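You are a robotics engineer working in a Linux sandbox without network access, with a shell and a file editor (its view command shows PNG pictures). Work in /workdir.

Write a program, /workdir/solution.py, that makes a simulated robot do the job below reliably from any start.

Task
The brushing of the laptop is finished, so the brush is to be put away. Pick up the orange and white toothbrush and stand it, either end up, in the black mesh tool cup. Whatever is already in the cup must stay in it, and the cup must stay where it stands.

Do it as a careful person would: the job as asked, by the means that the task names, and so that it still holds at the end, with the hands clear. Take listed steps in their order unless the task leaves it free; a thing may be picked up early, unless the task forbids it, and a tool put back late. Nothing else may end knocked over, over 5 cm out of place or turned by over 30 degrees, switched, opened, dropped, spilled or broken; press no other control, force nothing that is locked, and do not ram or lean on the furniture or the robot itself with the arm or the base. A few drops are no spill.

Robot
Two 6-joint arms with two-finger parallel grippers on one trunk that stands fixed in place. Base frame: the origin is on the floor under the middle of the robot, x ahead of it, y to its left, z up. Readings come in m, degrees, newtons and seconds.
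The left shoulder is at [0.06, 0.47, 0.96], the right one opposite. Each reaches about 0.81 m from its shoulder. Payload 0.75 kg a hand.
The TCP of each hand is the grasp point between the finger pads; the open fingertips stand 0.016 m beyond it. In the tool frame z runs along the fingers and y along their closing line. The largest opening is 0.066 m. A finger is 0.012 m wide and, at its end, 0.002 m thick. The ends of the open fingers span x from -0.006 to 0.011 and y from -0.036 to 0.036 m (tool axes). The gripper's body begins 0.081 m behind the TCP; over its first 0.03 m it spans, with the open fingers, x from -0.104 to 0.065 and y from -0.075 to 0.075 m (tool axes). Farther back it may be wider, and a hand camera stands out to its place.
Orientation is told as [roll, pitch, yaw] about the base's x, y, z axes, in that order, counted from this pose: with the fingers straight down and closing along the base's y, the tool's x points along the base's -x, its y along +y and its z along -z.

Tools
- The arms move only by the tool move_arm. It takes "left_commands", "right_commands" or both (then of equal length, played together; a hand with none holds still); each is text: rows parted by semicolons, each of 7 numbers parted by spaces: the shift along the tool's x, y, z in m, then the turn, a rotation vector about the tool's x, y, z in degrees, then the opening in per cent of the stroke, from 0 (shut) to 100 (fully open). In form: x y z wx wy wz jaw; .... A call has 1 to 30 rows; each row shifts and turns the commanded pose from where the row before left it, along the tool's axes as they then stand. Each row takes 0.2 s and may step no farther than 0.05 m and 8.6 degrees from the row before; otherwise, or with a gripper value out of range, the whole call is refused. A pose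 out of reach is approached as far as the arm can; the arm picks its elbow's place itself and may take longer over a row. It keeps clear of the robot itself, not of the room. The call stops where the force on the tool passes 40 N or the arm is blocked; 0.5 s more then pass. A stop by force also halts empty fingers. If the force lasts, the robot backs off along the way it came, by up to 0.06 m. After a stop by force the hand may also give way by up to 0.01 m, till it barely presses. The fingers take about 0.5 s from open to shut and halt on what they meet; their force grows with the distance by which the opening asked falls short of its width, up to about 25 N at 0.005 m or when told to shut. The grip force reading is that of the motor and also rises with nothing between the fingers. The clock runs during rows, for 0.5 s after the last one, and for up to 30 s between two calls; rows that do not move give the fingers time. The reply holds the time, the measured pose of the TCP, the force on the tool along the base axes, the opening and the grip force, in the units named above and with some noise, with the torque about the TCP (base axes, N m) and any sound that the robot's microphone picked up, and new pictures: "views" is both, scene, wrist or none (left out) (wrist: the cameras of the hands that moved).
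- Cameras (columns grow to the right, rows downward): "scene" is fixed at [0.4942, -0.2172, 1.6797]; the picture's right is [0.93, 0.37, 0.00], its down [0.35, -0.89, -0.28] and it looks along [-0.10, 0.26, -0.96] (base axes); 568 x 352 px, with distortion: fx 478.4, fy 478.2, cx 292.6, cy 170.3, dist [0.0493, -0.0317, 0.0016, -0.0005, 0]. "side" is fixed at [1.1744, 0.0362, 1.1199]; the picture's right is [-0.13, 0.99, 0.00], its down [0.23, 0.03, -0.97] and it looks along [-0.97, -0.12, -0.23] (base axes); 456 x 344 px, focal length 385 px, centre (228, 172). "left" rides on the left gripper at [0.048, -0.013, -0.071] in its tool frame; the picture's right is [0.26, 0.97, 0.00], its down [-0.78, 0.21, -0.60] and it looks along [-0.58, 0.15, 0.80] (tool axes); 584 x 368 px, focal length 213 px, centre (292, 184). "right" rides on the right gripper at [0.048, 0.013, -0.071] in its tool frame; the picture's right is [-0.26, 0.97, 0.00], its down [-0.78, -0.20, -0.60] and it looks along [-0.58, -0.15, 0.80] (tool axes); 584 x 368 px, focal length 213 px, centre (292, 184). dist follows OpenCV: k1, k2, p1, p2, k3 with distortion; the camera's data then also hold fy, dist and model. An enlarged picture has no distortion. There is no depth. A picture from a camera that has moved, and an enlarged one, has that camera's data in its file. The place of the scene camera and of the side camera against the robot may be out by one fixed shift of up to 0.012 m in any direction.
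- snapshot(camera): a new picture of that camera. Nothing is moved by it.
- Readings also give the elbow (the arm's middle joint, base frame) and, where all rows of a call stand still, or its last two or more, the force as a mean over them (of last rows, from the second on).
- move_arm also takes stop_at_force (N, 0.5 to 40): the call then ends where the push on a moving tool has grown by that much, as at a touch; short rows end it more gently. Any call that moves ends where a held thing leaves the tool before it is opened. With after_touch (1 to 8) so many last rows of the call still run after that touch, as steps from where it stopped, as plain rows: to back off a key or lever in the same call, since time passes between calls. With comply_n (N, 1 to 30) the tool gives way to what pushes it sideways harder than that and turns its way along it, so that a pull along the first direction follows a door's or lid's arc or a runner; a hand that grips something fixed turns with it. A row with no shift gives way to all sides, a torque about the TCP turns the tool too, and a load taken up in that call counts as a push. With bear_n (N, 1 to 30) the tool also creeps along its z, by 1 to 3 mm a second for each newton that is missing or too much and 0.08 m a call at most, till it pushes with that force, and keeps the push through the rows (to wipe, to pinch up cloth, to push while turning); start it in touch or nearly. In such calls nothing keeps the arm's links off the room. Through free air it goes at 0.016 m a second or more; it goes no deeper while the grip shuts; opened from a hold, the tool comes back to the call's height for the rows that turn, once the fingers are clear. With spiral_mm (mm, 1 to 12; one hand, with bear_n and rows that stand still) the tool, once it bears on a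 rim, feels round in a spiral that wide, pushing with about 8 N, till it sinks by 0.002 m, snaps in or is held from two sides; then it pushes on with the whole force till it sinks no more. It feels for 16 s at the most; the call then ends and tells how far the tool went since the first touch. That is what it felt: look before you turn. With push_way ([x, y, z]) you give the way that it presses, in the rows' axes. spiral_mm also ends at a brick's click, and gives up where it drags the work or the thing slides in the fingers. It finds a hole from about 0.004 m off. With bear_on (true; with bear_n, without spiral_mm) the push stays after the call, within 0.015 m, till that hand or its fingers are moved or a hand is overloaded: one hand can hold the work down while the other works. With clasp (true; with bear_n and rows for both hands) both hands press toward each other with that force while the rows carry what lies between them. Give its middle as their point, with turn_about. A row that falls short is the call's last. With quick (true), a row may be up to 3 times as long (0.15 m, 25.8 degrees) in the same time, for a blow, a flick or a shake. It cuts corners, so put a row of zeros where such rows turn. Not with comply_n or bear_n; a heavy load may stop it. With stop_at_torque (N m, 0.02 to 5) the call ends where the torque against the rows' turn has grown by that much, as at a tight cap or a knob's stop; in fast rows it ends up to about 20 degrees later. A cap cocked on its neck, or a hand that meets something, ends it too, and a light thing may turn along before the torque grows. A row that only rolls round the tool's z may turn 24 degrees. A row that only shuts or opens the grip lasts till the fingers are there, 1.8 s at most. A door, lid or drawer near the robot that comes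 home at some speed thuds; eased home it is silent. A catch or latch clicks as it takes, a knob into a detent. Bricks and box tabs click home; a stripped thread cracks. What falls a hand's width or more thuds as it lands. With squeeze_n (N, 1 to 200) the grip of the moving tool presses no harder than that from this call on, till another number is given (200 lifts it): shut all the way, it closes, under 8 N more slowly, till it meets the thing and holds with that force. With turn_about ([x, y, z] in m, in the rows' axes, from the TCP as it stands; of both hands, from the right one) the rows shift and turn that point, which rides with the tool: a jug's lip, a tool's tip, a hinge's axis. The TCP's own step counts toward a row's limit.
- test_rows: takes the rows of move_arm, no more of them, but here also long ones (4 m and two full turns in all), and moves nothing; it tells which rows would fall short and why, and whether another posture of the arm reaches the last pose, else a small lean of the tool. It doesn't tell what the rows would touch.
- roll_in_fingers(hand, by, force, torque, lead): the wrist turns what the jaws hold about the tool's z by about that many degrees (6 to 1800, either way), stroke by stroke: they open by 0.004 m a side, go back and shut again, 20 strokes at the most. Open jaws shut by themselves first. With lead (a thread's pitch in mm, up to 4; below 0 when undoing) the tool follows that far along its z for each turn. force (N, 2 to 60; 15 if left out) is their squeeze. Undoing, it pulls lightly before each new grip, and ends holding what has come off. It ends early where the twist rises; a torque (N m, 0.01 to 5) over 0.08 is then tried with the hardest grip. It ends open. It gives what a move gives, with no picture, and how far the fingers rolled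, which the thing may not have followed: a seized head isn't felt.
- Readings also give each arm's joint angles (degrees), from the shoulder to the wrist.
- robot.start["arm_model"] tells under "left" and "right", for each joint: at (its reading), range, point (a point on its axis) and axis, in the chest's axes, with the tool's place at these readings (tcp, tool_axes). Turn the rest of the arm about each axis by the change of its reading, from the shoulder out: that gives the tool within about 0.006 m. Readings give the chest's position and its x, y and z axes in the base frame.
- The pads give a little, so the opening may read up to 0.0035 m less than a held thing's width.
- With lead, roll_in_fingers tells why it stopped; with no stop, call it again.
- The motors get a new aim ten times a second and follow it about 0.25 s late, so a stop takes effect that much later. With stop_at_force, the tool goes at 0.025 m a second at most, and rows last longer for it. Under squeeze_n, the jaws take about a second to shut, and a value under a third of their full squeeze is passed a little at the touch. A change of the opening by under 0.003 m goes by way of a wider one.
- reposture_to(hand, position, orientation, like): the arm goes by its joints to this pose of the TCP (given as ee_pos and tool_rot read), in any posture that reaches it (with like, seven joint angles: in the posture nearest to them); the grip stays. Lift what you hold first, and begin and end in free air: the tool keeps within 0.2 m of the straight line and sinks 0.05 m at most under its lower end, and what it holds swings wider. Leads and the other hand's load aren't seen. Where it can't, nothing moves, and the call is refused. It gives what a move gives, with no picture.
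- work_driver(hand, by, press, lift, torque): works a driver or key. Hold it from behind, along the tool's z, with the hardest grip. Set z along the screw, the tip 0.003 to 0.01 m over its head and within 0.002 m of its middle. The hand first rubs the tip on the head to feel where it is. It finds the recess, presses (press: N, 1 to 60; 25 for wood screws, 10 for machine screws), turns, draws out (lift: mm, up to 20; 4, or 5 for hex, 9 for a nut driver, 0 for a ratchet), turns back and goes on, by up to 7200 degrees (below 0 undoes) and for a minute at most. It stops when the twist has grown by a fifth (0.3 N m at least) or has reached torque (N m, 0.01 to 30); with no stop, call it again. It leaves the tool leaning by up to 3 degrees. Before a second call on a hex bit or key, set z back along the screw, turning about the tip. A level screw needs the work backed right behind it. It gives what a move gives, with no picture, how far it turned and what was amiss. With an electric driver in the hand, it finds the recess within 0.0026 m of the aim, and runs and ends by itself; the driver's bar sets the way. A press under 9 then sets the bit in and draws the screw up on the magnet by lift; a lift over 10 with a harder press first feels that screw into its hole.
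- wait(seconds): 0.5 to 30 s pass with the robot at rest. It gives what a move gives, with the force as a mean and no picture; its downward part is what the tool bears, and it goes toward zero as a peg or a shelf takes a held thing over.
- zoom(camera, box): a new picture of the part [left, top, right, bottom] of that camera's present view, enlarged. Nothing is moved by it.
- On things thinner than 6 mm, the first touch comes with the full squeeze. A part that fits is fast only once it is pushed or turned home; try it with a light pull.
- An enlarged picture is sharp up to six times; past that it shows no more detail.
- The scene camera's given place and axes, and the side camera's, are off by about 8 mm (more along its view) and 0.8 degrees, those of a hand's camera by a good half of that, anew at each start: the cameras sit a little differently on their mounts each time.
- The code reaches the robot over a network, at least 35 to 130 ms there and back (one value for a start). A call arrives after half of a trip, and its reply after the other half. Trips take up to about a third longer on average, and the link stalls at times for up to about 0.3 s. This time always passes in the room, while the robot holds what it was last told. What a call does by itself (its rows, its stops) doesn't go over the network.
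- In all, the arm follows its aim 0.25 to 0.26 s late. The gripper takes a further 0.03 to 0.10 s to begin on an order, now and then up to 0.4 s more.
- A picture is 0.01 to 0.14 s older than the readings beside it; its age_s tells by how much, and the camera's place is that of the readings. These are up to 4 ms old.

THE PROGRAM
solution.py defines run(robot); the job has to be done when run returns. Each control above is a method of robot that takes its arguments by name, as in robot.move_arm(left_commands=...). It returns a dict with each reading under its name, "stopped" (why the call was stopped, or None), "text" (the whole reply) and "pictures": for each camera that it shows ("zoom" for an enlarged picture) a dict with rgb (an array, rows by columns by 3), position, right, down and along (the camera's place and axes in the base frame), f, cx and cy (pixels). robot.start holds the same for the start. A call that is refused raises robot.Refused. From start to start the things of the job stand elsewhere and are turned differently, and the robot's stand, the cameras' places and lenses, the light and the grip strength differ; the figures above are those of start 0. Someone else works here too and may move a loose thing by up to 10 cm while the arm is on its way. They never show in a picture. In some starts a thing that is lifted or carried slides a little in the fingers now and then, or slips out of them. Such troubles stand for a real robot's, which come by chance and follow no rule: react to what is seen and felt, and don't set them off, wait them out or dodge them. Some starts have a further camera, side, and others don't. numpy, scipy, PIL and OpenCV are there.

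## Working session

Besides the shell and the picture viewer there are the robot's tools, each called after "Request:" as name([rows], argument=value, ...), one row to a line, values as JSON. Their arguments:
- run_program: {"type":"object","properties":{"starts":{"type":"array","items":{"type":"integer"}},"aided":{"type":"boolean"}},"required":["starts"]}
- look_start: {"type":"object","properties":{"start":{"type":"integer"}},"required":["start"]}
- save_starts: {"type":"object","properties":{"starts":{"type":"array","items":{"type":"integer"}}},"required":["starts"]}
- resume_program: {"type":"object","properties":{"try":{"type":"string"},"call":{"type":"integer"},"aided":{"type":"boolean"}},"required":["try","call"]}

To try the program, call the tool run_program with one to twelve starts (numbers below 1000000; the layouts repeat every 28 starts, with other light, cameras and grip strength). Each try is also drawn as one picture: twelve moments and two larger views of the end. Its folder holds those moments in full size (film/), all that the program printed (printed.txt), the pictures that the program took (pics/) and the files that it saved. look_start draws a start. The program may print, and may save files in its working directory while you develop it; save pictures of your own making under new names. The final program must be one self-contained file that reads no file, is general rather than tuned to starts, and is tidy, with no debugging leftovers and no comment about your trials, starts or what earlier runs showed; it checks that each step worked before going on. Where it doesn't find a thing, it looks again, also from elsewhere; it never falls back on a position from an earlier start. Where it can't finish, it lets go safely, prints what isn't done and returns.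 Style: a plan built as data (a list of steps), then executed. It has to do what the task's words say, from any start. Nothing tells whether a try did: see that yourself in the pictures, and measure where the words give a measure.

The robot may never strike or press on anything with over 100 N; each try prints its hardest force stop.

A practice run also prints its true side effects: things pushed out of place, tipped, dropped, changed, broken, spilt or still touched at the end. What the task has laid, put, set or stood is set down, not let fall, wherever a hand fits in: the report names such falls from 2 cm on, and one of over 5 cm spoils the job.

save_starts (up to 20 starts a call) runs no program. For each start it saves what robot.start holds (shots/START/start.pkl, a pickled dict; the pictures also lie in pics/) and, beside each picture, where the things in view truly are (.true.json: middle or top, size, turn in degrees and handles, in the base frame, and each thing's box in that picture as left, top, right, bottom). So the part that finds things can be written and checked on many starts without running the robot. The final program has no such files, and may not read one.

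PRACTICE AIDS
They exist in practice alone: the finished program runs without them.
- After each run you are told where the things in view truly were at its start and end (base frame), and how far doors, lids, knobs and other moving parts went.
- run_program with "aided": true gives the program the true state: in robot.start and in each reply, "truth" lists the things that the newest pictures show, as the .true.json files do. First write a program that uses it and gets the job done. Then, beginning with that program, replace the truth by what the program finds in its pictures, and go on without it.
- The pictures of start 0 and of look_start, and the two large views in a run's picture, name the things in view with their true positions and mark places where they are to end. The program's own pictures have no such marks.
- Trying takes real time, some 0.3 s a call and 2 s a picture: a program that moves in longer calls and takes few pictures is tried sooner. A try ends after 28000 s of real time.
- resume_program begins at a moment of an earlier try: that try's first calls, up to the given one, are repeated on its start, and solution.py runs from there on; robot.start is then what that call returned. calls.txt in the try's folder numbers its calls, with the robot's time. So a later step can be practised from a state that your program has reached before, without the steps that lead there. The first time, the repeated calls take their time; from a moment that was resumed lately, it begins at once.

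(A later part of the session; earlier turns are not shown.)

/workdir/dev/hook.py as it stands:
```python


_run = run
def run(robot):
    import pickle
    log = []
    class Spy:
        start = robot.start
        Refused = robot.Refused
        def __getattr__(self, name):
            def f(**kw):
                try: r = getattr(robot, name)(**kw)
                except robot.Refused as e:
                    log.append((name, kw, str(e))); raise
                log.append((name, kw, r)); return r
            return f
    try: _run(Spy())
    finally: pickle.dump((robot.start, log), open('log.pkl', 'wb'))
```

```bash
cd /workdir; wc -l dev/main.py dev/hook.py solution.py; cat dev/main.py | sed -n 1,560p
```

```text
  1080 dev/main.py
    18 dev/hook.py
  1109 solution.py
  2207 total
"""Stand the orange and white toothbrush in the black mesh tool cup.

The brush is pinched near one end with the fingers slanting along it, turned long end
down, aimed at a free part of the cup with the scene camera and lowered until it rests.
The steps are listed in PLAN at the end of the file. Lengths are in m, angles in degrees.
"""
from collections import namedtuple

import cv2
import numpy as np
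from scipy.spatial.transform import Rotation

UP = np.array([0.0, 0.0, 1.0])
FINGERS_DOWN = np.diag([-1.0, 1.0, -1.0])

# The work place.
TABLE = 0.77
WORK_AREA, WORK_RADIUS = np.array([0.6, 0.0, TABLE]), 0.36
LOW_CLUTTER, TALL_CLUTTER = 0.025, 0.2       # the laptop's base; its screen and what stands as far back
TALL_FROM_EDGE = 0.225
CUP_RADIUS, CUP_HEIGHT = 0.044, 0.101
STICK_RADIUS = 0.007
WOOD_WARMTH = 0.115                          # the table's red less its blue, over their sum

# The brush, as stations along it from the handle's end to the head.
BRUSH_LENGTH, HANDLE_LENGTH, BRUSH_REST = 0.19, 0.105, 0.007
STATIONS = np.arange(0.005, 0.186, 0.005)
BEND = np.interp(STATIONS, [0.1, 0.12, 0.135, 0.157, 0.163], [0, -0.0045, -0.0075, -0.008, -0.001])
HALF_WIDTH = np.interp(STATIONS, [0, 0.015, 0.1, 0.13, 0.157, 0.163],
                       [0.004, 0.006, 0.006, 0.0035, 0.003, 0.007])

# The gripper, in its tool frame.
STROKE = 0.066
PINCH = np.array([0.004, 0.0, 0.009])
FINGER_OUTLINE = np.array([[0.0098, 0.0115, 0], [0.0073, 0, 0.016], [-0.0023, 0, 0.016], [-0.0052, 0, 0]])

# The arm.
LONGEST_REACH = 0.598                   # from the shoulder to the wrist
FRICTION_LAG = np.array([0, 1.1, 0, 0.5, 0, 0, 0])      # how far each joint trails its command

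# How the job is done.
HANDLE_GRIPS = (0.045, 0.04, 0.055, 0.035, 0.065)       # distances from the brush's end, the best first
NECK_GRIPS = (0.055, 0.05, 0.065, 0.045)
NECK_WIDTH = 0.009                      # a wider pinch at that end is on the head
LOOKS_AT_BRUSH = (0.13, 0.07, 0.04)     # distances back along the fingers
CLEAR, HOVER = CUP_HEIGHT + 0.085, CUP_HEIGHT + 0.065       # heights of the brush's tip over the table
OVER_RIM, UNDER_RIM = CUP_HEIGHT + 0.04, CUP_HEIGHT - 0.01
ENTRY_OFFSET, LEAN = 0.01, 13.0
CREEP_STEP, TOUCH_FORCE = 0.003, 2.5
MOST_SETBACKS = 8

Pose = namedtuple('Pose', 'p R')
Grip = namedtuple('Grip', 'arm station head_down slant roll jaw')
Step = namedtuple('Step', 'name action retry')


class Setback(Exception):
    """A step's check failed."""


# ---------------------------------------------------------------- geometry

def norm(v):
    return np.linalg.norm(v, axis=-1)


def unit(v):
    return v / np.maximum(norm(v), 1e-9)[..., None]


def dot(a, b):
    return (a * b).sum(-1)


def heading(angle):
    a = np.radians(angle)
    return np.stack([np.cos(a), np.sin(a), 0 * a], -1)


def level(xy):
    return np.concatenate([xy[..., :2], 0 * xy[..., :1]], -1)


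def turn(axis, angle):
    return Rotation.from_rotvec(axis * np.asarray(angle)[..., None], degrees=True).as_matrix()


def angle_between(Ra, Rb):
    return np.degrees(np.arccos(np.clip(((Ra * Rb).sum((-1, -2)) - 1) / 2, -1, 1)))


def frame(z, toward):
    """Axes with the given z, and x as near to `toward` as can be."""
    y = unit(np.cross(z, toward))
    return np.stack([np.cross(y, z), y, z], -1)


def placed(pose, points):
    """Tool points in the base frame, for one pose or many."""
    return pose.p[..., None, :] + points @ np.swapaxes(pose.R, -1, -2)


def stand_off(pose, back):
    """A pose drawn back along the fingers, and a little more along the table."""
    z = pose.R[..., 2]
    return Pose(pose.p - back * (z + 0.17 * unit(level(z))), pose.R)


def segment_distance(points, a, b):
    t = np.clip(dot(points - a, b - a) / dot(b - a, b - a), 0, 1)
    return norm(points - a - t[..., None] * (b - a))


def prism_distance(outside, above):
    """Signed distance to an upright prism, from those to its side and its top."""
    return np.hypot(np.maximum(outside, 0), np.maximum(above, 0)) + np.minimum(np.maximum(outside, above), 0)


def ramp(value, zero, one):
    return np.clip((value - zero) / (one - zero), 0, 1)


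def span(half, step):
    return np.arange(-round(half / step), round(half / step) + 1) * step


def grid(*axes):
    return np.stack(np.meshgrid(*axes, indexing='ij'), -1).reshape(-1, len(axes)).astype(float)


def search(score, seeds, steps):
    """The best of the seeds, refined in shrinking steps, and its score."""
    values = np.concatenate([score(part) for part in np.array_split(seeds, len(seeds) // 4000 + 1)])
    best = seeds[values.argmax()]
    for shrink in (0.5, 0.5, 0.25, 0.25):
        near = best + shrink * grid(*[(-step, 0, step) for step in steps])
        values = score(near)
        best = near[values.argmax()]
    return best, values.max()


def spine(middle, axis, face):
    """The brush's centre line; its axis points to the head, its bristles along `face`."""
    along = (STATIONS - BRUSH_LENGTH / 2)[:, None] * axis[..., None, :]
    return middle[..., None, :] + along + BEND[:, None] * face[..., None, :]


def lying(brush):
    """Centre line of a brush on the table, given as x, y, yaw and roll."""
    axis, roll = heading(brush[..., 2]), np.radians(brush[..., 3:])
    face = np.cross(UP, axis) * np.cos(roll) - UP * np.abs(np.sin(roll))
    return spine(level(brush) + (TABLE + BRUSH_REST) * UP, axis, face)


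def upright(tip, top, facing, head_down):
    """Centre line of a brush whose lower end is at `tip` and that passes through `top`."""
    axis = unit(top - tip)
    middle = tip + axis * BRUSH_LENGTH / 2
    return spine(middle, -axis if head_down else axis, frame(axis, heading(facing))[..., 0])


def hand_points(jaw, side):
    """Points on the surface of a gripper and its camera; the first four are the fingertips."""
    gap, both = STROKE * jaw / 200, (-1, 1)
    fingers = [(x, s * (gap + thickness), z)
               for z, back, front, thickness in ((0.016, -0.003, 0.008, 0.002), (0, -0.006, 0.011, 0.012),
                                                 (-0.015, -0.014, 0.018, 0.019), (-0.03, -0.022, 0.026, 0.026),
                                                 (-0.05, -0.031, 0.033, 0.031))
               for s in both for x in (back, front)]
    body = [(s * (0.032 - 0.15 * abs(y)), y, z)
            for y in np.linspace(-0.077, 0.077, 9) for s in (-1, 0, 1) for z in (-0.07, -0.097)]
    camera = [(x, side * y, z) for x, z in ((0.06, -0.075), (0.047, -0.063)) for y in (0.003, 0.023)]
    motor = [(x, y, z) for x, z in ((-0.065, -0.08), (-0.1, -0.079), (-0.118, -0.1), (-0.075, -0.128))
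             for y in (-0.028, 0, 0.028)]
    wrist = [(0.03 * a, 0.03 * b, z) for z in (-0.13, -0.17, -0.21) for a in both for b in both]
    return np.array(fingers + body + camera + motor + wrist)


# ---------------------------------------------------------------- seeing

class View:
    """A picture with its camera, and maps (0 to 1) of its colours against the table's wood.

    `overexposed` allows for wood so bright that it shows less warmth than its own shadows do.
    """

    def __init__(self, picture, spot, shift=0.0, overexposed=False):
        self.picture, self.spot = picture, spot
        self.eye = np.array(picture['position'], float) + shift
        self.axes = np.array([picture['right'], picture['down'], picture['along']], float)
        rgb = cv2.GaussianBlur(picture['rgb'].astype(np.float32), (0, 0), 0.7) + 8
        around = self.sample(rgb, level(spot) + grid(span(0.12, 0.004), span(0.12, 0.004), [TABLE]))
        around = around[around[:, 0] > 0] if around.any() else rgb.reshape(-1, 3)
        usual, brightest = np.percentile(around[:, 0], [60, 96])
        wood = np.median(around[around[:, 0] >= max(usual, 0.85 * brightest)], axis=0)
        r, g, b = np.moveaxis(rgb / wood, -1, 0)
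        lost = overexposed * np.clip(WOOD_WARMTH - (wood[0] - wood[2]) / (wood[0] + wood[2]), 0, 0.08)
        warm, lit = (r - b) / (r + b) - lost * ramp(r, 0.99, 0.9), ramp(r, 0.35, 0.55)
        grey = ramp(warm, -0.03 + 0.15 * lost, -0.08 + 0.5 * lost)
        self.light = np.log(r + g)
        self.dark = ramp(g, 0.75, 0.3)
        self.table = ramp(g, 0.55, 0.7) * (1 - grey) * ramp(warm, 0.25, 0.15)
        self.orange = np.maximum(ramp(warm, 0.27, 0.42) * lit, ramp(r - b, 0.25, 0.42)) * ramp(g / r, 0.4, 0.5)
        self.pale = grey * ramp(rgb[..., 2] / wood[0], 0.33, 0.48)
        self.white = grey * ramp(r, 0.6, 0.75)
        self.vivid = np.maximum(ramp(g / r, 0.5, 0.4) * lit, ramp(g / r, 1.4, 1.8))

    def pixels(self, points):
        camera = self.picture
        d = (points - self.eye) @ self.axes.T
        depth = np.maximum(d[..., 2], 1e-3)
        x, y = d[..., 0] / depth, d[..., 1] / depth
        if 'dist' in camera:
            k1, k2, p1, p2, k3 = camera['dist']
            r2 = np.minimum(x * x + y * y, 1)
            gain = 1 + r2 * (k1 + r2 * (k2 + r2 * k3))
            x, y = (x * gain + 2 * p1 * x * y + p2 * (r2 + 2 * x * x),
                    y * gain + 2 * p2 * x * y + p1 * (r2 + 2 * y * y))
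        return np.stack([camera['cx'] + camera['f'] * x, camera['cy'] + camera.get('fy', camera['f']) * y], -1)

    def scale(self, points):
        """Pixels to the metre at these points."""
        return self.picture['f'] / np.maximum((points - self.eye) @ self.axes[2], 1e-3)

    @staticmethod
    def at(image, pixels):
        flat = pixels.astype(np.float32).reshape(-1, 2)
        rows = np.pad(flat, ((0, -len(flat) % 1024), (0, 0))).reshape(-1, 1024, 2)
        values = cv2.remap(image.astype(np.float32), rows, None, cv2.INTER_LINEAR)
        return values.reshape(-1, *image.shape[2:])[:len(flat)].reshape(pixels.shape[:-1] + image.shape[2:])

    def sample(self, image, points):
        return self.at(image, self.pixels(points))

    def paint(self, image, a, b, width, value):
        ends = [tuple(self.pixels(p).astype(int).tolist()) for p in (a, b)]
        cv2.line(image, *ends, value, int(np.clip(width * self.scale(b), 1, 500)))

    def ignore(self, sticks):
        """Take the cup's tools out of the pale map; white in front of them stays."""
        for foot, top in sticks:
            self.paint(self.pale, foot, top, 0.016, 0)
        self.pale = np.maximum(self.pale, self.white)
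        return self

    def off_brush(self):
        """Map of the distance to the nearest patch in the brush's colours, up to a finger's width."""
        scale, solid = self.scale(self.spot), np.uint8(self.orange + self.pale > 0.5)
        for operation, size in ((cv2.MORPH_CLOSE, 0.004), (cv2.MORPH_OPEN, 0.003)):
            solid = cv2.morphologyEx(solid, operation, np.ones((int(size * scale) | 1,) * 2))
        return np.minimum(cv2.distanceTransform(1 - solid, cv2.DIST_L2, 5) / scale, 0.015)


def brush_match(view, lines):
    """How well each centre line has the brush's colours on it, and none beside or beyond it.

    The second result is the length of the line that the picture shows.
    """
    u, scale = view.pixels(lines), view.scale(lines)[..., None]
    along = unit(u[:, -1] - u[:, 0])[:, None]
    across, width = along[..., ::-1] * [1, -1] * scale, HALF_WIDTH[:, None]
    colours = np.dstack([view.orange, view.pale])
    wanted, unwanted = np.where(STATIONS[:, None] < HANDLE_LENGTH, [1, 0.6], [0.7, 1]), np.array([1, 0.8])
    inside = sum(view.at(colours, u + across * width * k) for k in (-0.6, 0, 0.6)) / 3
    beside = sum(view.at(colours, u + across * (width + 0.003) * k) for k in (-1, 1)) / 2
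    match = dot(inside, wanted) - beside @ unwanted
    for end, way in ((0, -1), (-1, 1)):
        beyond = u[:, [end]] + way * along * scale[:, [end]] * np.array([[0.007], [0.009], [0.012]])
        match[:, end] -= (view.at(colours, beyond) @ unwanted).sum(-1)
    shown = view.at(np.ones_like(view.pale), u) * (np.abs(dot(np.gradient(u, axis=1), along)) + 0.1)
    return dot(match, shown) / (shown.sum(-1) + 1e-6), shown.sum(-1) / view.scale(view.spot)


def fit_brush(view, lines, seeds, steps, firmness=0.0, free_end=None):
    """The values whose line covers the most of the brush, and its match.

    `firmness` draws the values to zero; the station `free_end` must itself lie on the brush.
    """
    astray = None if free_end is None else 15 * view.off_brush()

    def score(x):
        line = lines(x)
        match, length = brush_match(view, line)
        total = 10 * (match - 0.25) * length - dot(firmness * x, x)
        return total if astray is None else total - view.sample(astray, line[:, free_end])

    best, _ = search(score, seeds, steps)
    match, length = brush_match(view, lines(best[None]))
    return best, match[0] * min(1, length[0] / 0.02)


def find_lying_brush(view, centre, radius):
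    """The brush on the table as (x, y, yaw, roll), and its match. Orange bars give the places to try."""
    side, near, yaws = span(radius, 0.003), span(0.054, 0.003), np.arange(0.0, 180, 6)
    spots = level(centre) + grid(side, side, [TABLE + BRUSH_REST])
    orange = view.sample(view.orange, spots).reshape(len(side), -1)
    along, across = (grid(near, near, [0]) @ heading(yaws + angle).T for angle in (0, 90))

    def stripe(offset):
        masks = (abs(along) < 0.05) & (abs(across - offset) < 0.006)
        return np.array([cv2.filter2D(orange, -1, (m / m.sum()).reshape(len(near), -1)).ravel() for m in masks.T])

    bars = stripe(0) - np.maximum(stripe(-0.018), stripe(0.018))
    found = []
    for _ in range(6):
        way, spot = np.unravel_index(bars.argmax(), bars.shape)
        bars[:, norm(spots - spots[spot]) < 0.06] = -1
        slide, aside, yaw, flip, roll = grid(span(0.09, 0.006), span(0.006, 0.003), yaws[way] + span(6, 3),
                                             [0, 180], [0, 90, 180]).T
        middles = spots[spot] + slide[:, None] * heading(yaw) + aside[:, None] * heading(yaw + 90)
        brush, match = fit_brush(view, lying, np.c_[middles[:, :2], yaw + flip, roll], [0.004, 0.004, 2, 60])
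        line = lying(brush)
        shown = view.sample(np.ones_like(view.pale), line).mean()
        found.append((brush, match * shown * (view.sample(view.orange, line).mean() > 0.03)))
    return max(found, key=lambda f: f[1])


def track_lying_brush(view, brush, pivot, radius):
    """Find a known brush again from a hand, which may be pitched a little about `pivot`."""
    along, across = heading(brush[2]), heading(brush[2] + 90)

    def moved(x):
        shift = x[..., :1] * along + x[..., 1:2] * across
        return brush + np.concatenate([shift[..., :2], x[..., 2:3], 0 * x[..., :1]], -1)

    def lines(x):
        return pivot + (lying(moved(x)) - pivot) @ turn(across, x[:, 3])

    seeds = grid(span(radius, 0.005), span(radius, 0.003), span(9, 3), span(4, 4))
    best, match = fit_brush(view, lines, seeds, [0.005, 0.002, 2, 3], np.array([0.12 / radius ** 2, 0, 0, 0.001]))
    return moved(best), match


def find_held_brush(view, pinch, tip, head_down):
    """Where the pinch and the lower tip of a hanging brush are seen, and the match."""
    def ends(x):
        top = pinch + level(x[..., 2:4])
        return top + unit(tip + level(x) - top) * norm(tip - pinch), top

    def lines(x):
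        return upright(*ends(x), x[:, 4], head_down)

    seeds = grid(*[span(0.06, 0.006)] * 2, *[span(0.024, 0.008)] * 2, [0, 90, 180, 270])
    best, match = fit_brush(view, lines, seeds, [0.005] * 4 + [60], np.array([8, 8, 60, 60, 0]), -int(head_down))
    seen_tip, seen_pinch = ends(best)
    return seen_pinch, seen_tip, match


def match_standing_brush(view, cup):
    """How well the picture shows a brush that stands on the cup's floor and leans in its mouth."""
    seeds = grid(span(0.036, 0.009), span(0.036, 0.009), np.arange(0, 360, 5), [0.026, 0.037], [0, 90, 180, 270])
    found = []
    for head_down in (False, True):
        def lines(x):
            foot = level(x) * np.minimum(1, 0.038 / (norm(x[:, :2]) + 1e-9))[:, None]
            mouth = heading(x[:, 2]) * np.minimum(x[:, 3:4], 0.04) + CUP_HEIGHT * UP
            return upright(cup + foot, cup + mouth, x[:, 4], head_down)

        best, match = fit_brush(view, lines, seeds, [0.006, 0.006, 4, 0.006, 60])
        bright = view.sample(np.maximum(view.orange, view.white), lines(best[None])).mean()
        found.append(match * (bright > 0.25))
    return max(found)


def find_cup(view, centre, radius):
    """The middle of the cup's foot, from its dark rim and base against the table, and the match."""
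    ring = heading(np.arange(0.0, 360, 10))

    def score(xy):
        circles = level(xy)[:, None, None] + (TABLE + np.array([0.003, CUP_HEIGHT - 0.002]))[:, None, None] * UP
        inner = view.sample(view.dark, circles + (CUP_RADIUS - 0.002) * ring)
        return 2 * (inner * view.sample(view.table, circles + (CUP_RADIUS + 0.003) * ring)).mean((1, 2))

    xy, match = search(score, centre[:2] + grid(span(radius, 0.003), span(radius, 0.003)), [0.002, 0.002])
    return level(xy) + TABLE * UP, match


def find_contents(view, cup):
    """The tools that lean in the cup, each as its foot and its top."""
    shown = np.maximum(view.pale, view.vivid)
    at_rim, across = grid(np.arange(0, 360, 4), np.arange(120, 241, 6)).T
    feet = cup + 0.035 * heading(at_rim + across)
    rises = cup + 0.037 * heading(at_rim) + CUP_HEIGHT * UP - feet
    handles = feet[:, None] + np.linspace(0.55, 1.05, 12)[:, None] * rises[:, None]
    sticks = []
    for _ in range(4):
        match = view.sample(cv2.GaussianBlur(shown, (0, 0), 0.003 * view.scale(cup)), handles).mean(-1)
        if match.max() < 0.25:
            break
        foot, rise = feet[match.argmax()], rises[match.argmax()]
        lengths = np.arange(1, 1.35, 0.02)
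        length = lengths[view.sample(shown, foot + lengths[:, None] * rise) > 0.3].max(initial=1)
        sticks.append((foot, foot + (length + 0.07) * rise))
        view.paint(shown, *sticks[-1], 0.022, 0)
    return sticks


def find_mount_error(view, pose, opening):
    """How far a hand camera sits from its given place (tool axes), told by the fingertips."""
    outline = FINGER_OUTLINE + [0, opening / 2, 0]

    def score(shift):
        total = -300 * dot(shift, shift)
        for side in (-1, 1):
            u = view.pixels(placed(pose, outline * [1, side, 1] - shift[:, None]))
            edges = np.diff(u, axis=1)[:, :, None]
            on = u[:, :-1, None] + edges * np.linspace(0.05, 0.95, 8)[:, None]
            out = unit(edges)[..., ::-1] * [-1.5, 1.5] * side
            contrast = view.at(view.light, on + out) - view.at(view.light, on - out)
            total = total + np.clip(contrast, -0.3, 1).mean((1, 2)) / 2
        return total

    return search(score, grid(*[span(0.012, 0.0012)] * 3), [0.001] * 3)


class Room:
    """What stands on the table, as the scene camera shows it."""
    CELL = 0.003

    def __init__(self):
        self.cup, self.sticks = None, []
        self.shift = np.zeros(3)        # from where the arm reads a place to where this camera sees it
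        self.free = []                  # (height, map of the distance to things of that height)

    def map_clutter(self, view, brush):
        """Distance from each place to the nearest thing on the table but the brush and the cup."""
        side = span(WORK_RADIUS, self.CELL)
        spots = (WORK_AREA + grid(side, side, [0])).reshape(len(side), len(side), 3)
        wood = view.table.copy()
        view.paint(wood, *lying(brush)[[0, -1]], 0.03, 1)
        view.paint(wood, self.cup, self.cup + CUP_HEIGHT * UP, 2 * CUP_RADIUS + 0.014, 1)
        for foot, top in self.sticks:
            view.paint(wood, foot, top, 0.03, 1)
        bare = cv2.morphologyEx(np.uint8(view.sample(view.table, spots) > 0.5), cv2.MORPH_OPEN, np.ones((5, 5)))
        count, labels, stats, _ = cv2.connectedComponentsWithStats(bare)
        if count > 1:
            front_edge = spots[labels == 1 + stats[1:, cv2.CC_STAT_AREA].argmax(), 0].min()
            covered = (spots[..., 0] > front_edge + 0.01) & (view.sample(1 - wood, spots) > 0.8)
            clutter = cv2.morphologyEx(np.uint8(covered), cv2.MORPH_OPEN, np.ones((3, 3)))
            tall = clutter * np.uint8(spots[..., 0] > front_edge + TALL_FROM_EDGE)
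            self.free = [(height, self.CELL * (cv2.distanceTransform(1 - mask, cv2.DIST_L2, 5)
                                               - cv2.distanceTransform(mask, cv2.DIST_L2, 5)))
                         for height, mask in ((LOW_CLUTTER, clutter), (TALL_CLUTTER, tall)) if mask.any()]

    def gap_to_contents(self, points):
        gaps = [segment_distance(points + self.shift, *stick) - STICK_RADIUS for stick in self.sticks]
        return np.min(gaps + [np.ones(points.shape[:-1])], axis=0)

    def gap_to_wall(self, points):
        """Room between points and the cup's thin wall, from inside or outside."""
        d = points + self.shift - self.cup
        return prism_distance(np.abs(norm(d[..., :2]) - CUP_RADIUS), d[..., 2] - CUP_HEIGHT)

    def gap(self, points):
        """Room between points and anything that stands on the table."""
        seen = points + self.shift
        above, gaps = seen[..., 2] - TABLE, [self.gap_to_contents(points)]
        cells = np.rint((seen - WORK_AREA + WORK_RADIUS)[..., :2] / self.CELL).astype(int)
        for height, free in self.free:
            x, y = np.moveaxis(np.clip(cells, 0, len(free) - 1), -1, 0)
            gaps.append(prism_distance(free[x, y], above - height))
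        if self.cup is not None:
            gaps.append(prism_distance(norm((seen - self.cup)[..., :2]) - CUP_RADIUS, above - CUP_HEIGHT))
        return np.min(gaps, axis=0)

    def in_cup(self, way, height):
        """A point over the cup's floor, where the arm reads it."""
        return self.cup - self.shift + way + height * UP

    def free_way(self):
        """The level direction in which a brush has the most room to go down and to lean."""
        ways = heading(np.arange(0.0, 360, 5))[:, None]
        heights = np.linspace(0, 0.14, 15)[:, None]
        gaps = [self.gap_to_contents(self.in_cup(ways * out, heights))
                for out in (ENTRY_OFFSET + 0.005, heights * 0.35)]
        room = np.minimum(np.concatenate(gaps, -1), 0.03)
        return ways[np.argmax(room.min(-1) + room.mean(-1) - 1e-4 * ways[:, 0, 0]), 0]


# ---------------------------------------------------------------- moving

class Arm:
    """One arm's kinematics and motions. Rows are reckoned from the measured pose."""

    def __init__(self, job, name):
        start = job.robot.start
        model, chest = start['arm_model'][name], np.array(start['chest position'])
        self.job, self.name, self.jaw = job, name, 100
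        self.points, self.axes, self.at = np.array(model['point']) + chest, np.array(model['axis']), model['at']
        self.home = Pose(np.array(model['tcp']) + chest, np.array(model['tool_axes']).T)
        self.shoulder, elbow, wrist = self.points[[1, 3, 5]]
        self.upper, self.fore, self.hand = norm(elbow - self.shoulder), norm(wrist - elbow), norm(self.home.p - wrist)
        self.side = np.sign(self.axes[0][2])
        self.raised = np.degrees(np.arccos((elbow - self.shoulder)[2] / self.upper)) - self.at[1]
        self.mount_error, self.mount_match = np.zeros(3), 0.3
        self.lag = np.zeros(7)
        self.drag = 4.0     # the upward force that friction alone shows while the tool sinks

    def reading(self, key):
        return self.job.readings[f'{self.name}_{key}']

    def pose(self):
        turned = Rotation.from_euler('xyz', self.reading('tool_rot'), degrees=True).as_matrix()
        return Pose(np.array(self.reading('ee_pos')), turned @ FINGERS_DOWN)

    def pinching(self):
        return self.jaw == 0 and 0.0012 < self.reading('grip_width') < 0.022

    def forward(self, joints):
        p, R = self.home
        for i in (6, 5, 4, 3, 1, 0):
            T = turn(self.axes[i], joints[:, i] - self.at[i])
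            p, R = self.points[i] + (T @ (p - self.points[i])[..., None])[..., 0], T @ R
        return Pose(p, R)

    def inverse(self, pose):
        """Joint angles with the elbow up; a wrist out of reach is drawn in."""
        y, z = pose.R[..., 1], pose.R[..., 2]
        wrist = pose.p - self.hand * z - self.shoulder
        azimuth = np.degrees(np.arctan2(wrist[..., 1], wrist[..., 0]))
        slope, d = np.arccos(wrist[..., 2] / norm(wrist)), np.minimum(norm(wrist), LONGEST_REACH)
        upper = slope - np.arccos(np.clip((self.upper ** 2 + d * d - self.fore ** 2) / (2 * self.upper * d), -1, 1))
        fore = slope + np.arccos(np.clip((self.fore ** 2 + d * d - self.upper ** 2) / (2 * self.fore * d), -1, 1))
        forearm = heading(azimuth) * np.sin(fore)[..., None] + UP * np.cos(fore)[..., None]
        hinge, bend = heading(azimuth + 90), unit(np.cross(forearm, z))
        twist = np.arctan2(dot(z, hinge), dot(z, np.cross(hinge, forearm)))
        pitch = np.arccos(np.clip(dot(forearm, z), -1, 1))
        roll = np.arctan2(dot(np.cross(bend, y), z), dot(bend, y))
        lift = np.degrees(upper) - self.raised
        return np.stack([self.side * azimuth, lift, 0 * lift, np.degrees(fore) - lift, self.side * np.degrees(twist),
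                         np.degrees(pitch), self.side * np.degrees(roll)], -1)

    def ease(self, pose):
        """How far a pose is inside the arm's limits, as a length."""
        q = self.inverse(pose)
        reach = norm(pose.p - self.hand * pose.R[..., 2] - self.shoulder)
        spare = np.minimum.reduce([69 - q[..., 1], q[..., 5] - 10, 168 - abs(q[..., 4]), 165 - abs(q[..., 6])])
        return np.minimum(LONGEST_REACH + 0.003 - reach, 0.003 * spare)

    def links(self, pose):
        """Points along the forearm and the upper arm."""
        q = self.inverse(pose)
        slope = np.radians(q[..., 1:2] + self.raised)
        elbow = self.shoulder + self.upper * (heading(self.side * q[..., 0]) * np.sin(slope) + UP * np.cos(slope))
        t = np.linspace(0, 1, 8)[:, None]
        return np.concatenate([elbow[..., None, :] + t * (end - elbow)[..., None, :]
                               for end in (pose.p - self.hand * pose.R[..., 2], self.shoulder)], -2)

    def arc(self, start, end):
        """Poses from start to end with the joints turning evenly, a row apart."""
        a, b = self.inverse(start), self.inverse(end)
        p, R = self.forward(np.linspace(a, b, 21))
        rows = 20 * max(norm(np.diff(p, axis=0)).max() / 0.025, angle_between(R[:-1], R[1:]).max() / 7)
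        return self.forward(np.linspace(a, b, int(rows) + 2))

    def lead(self, path):
        """The commands for a path: each joint is led by its lag, taken up anew where it turns back."""
        joints = self.inverse(path)
        commands = [joints[0] + self.lag]
        for before, after in zip(joints, joints[1:]):
```

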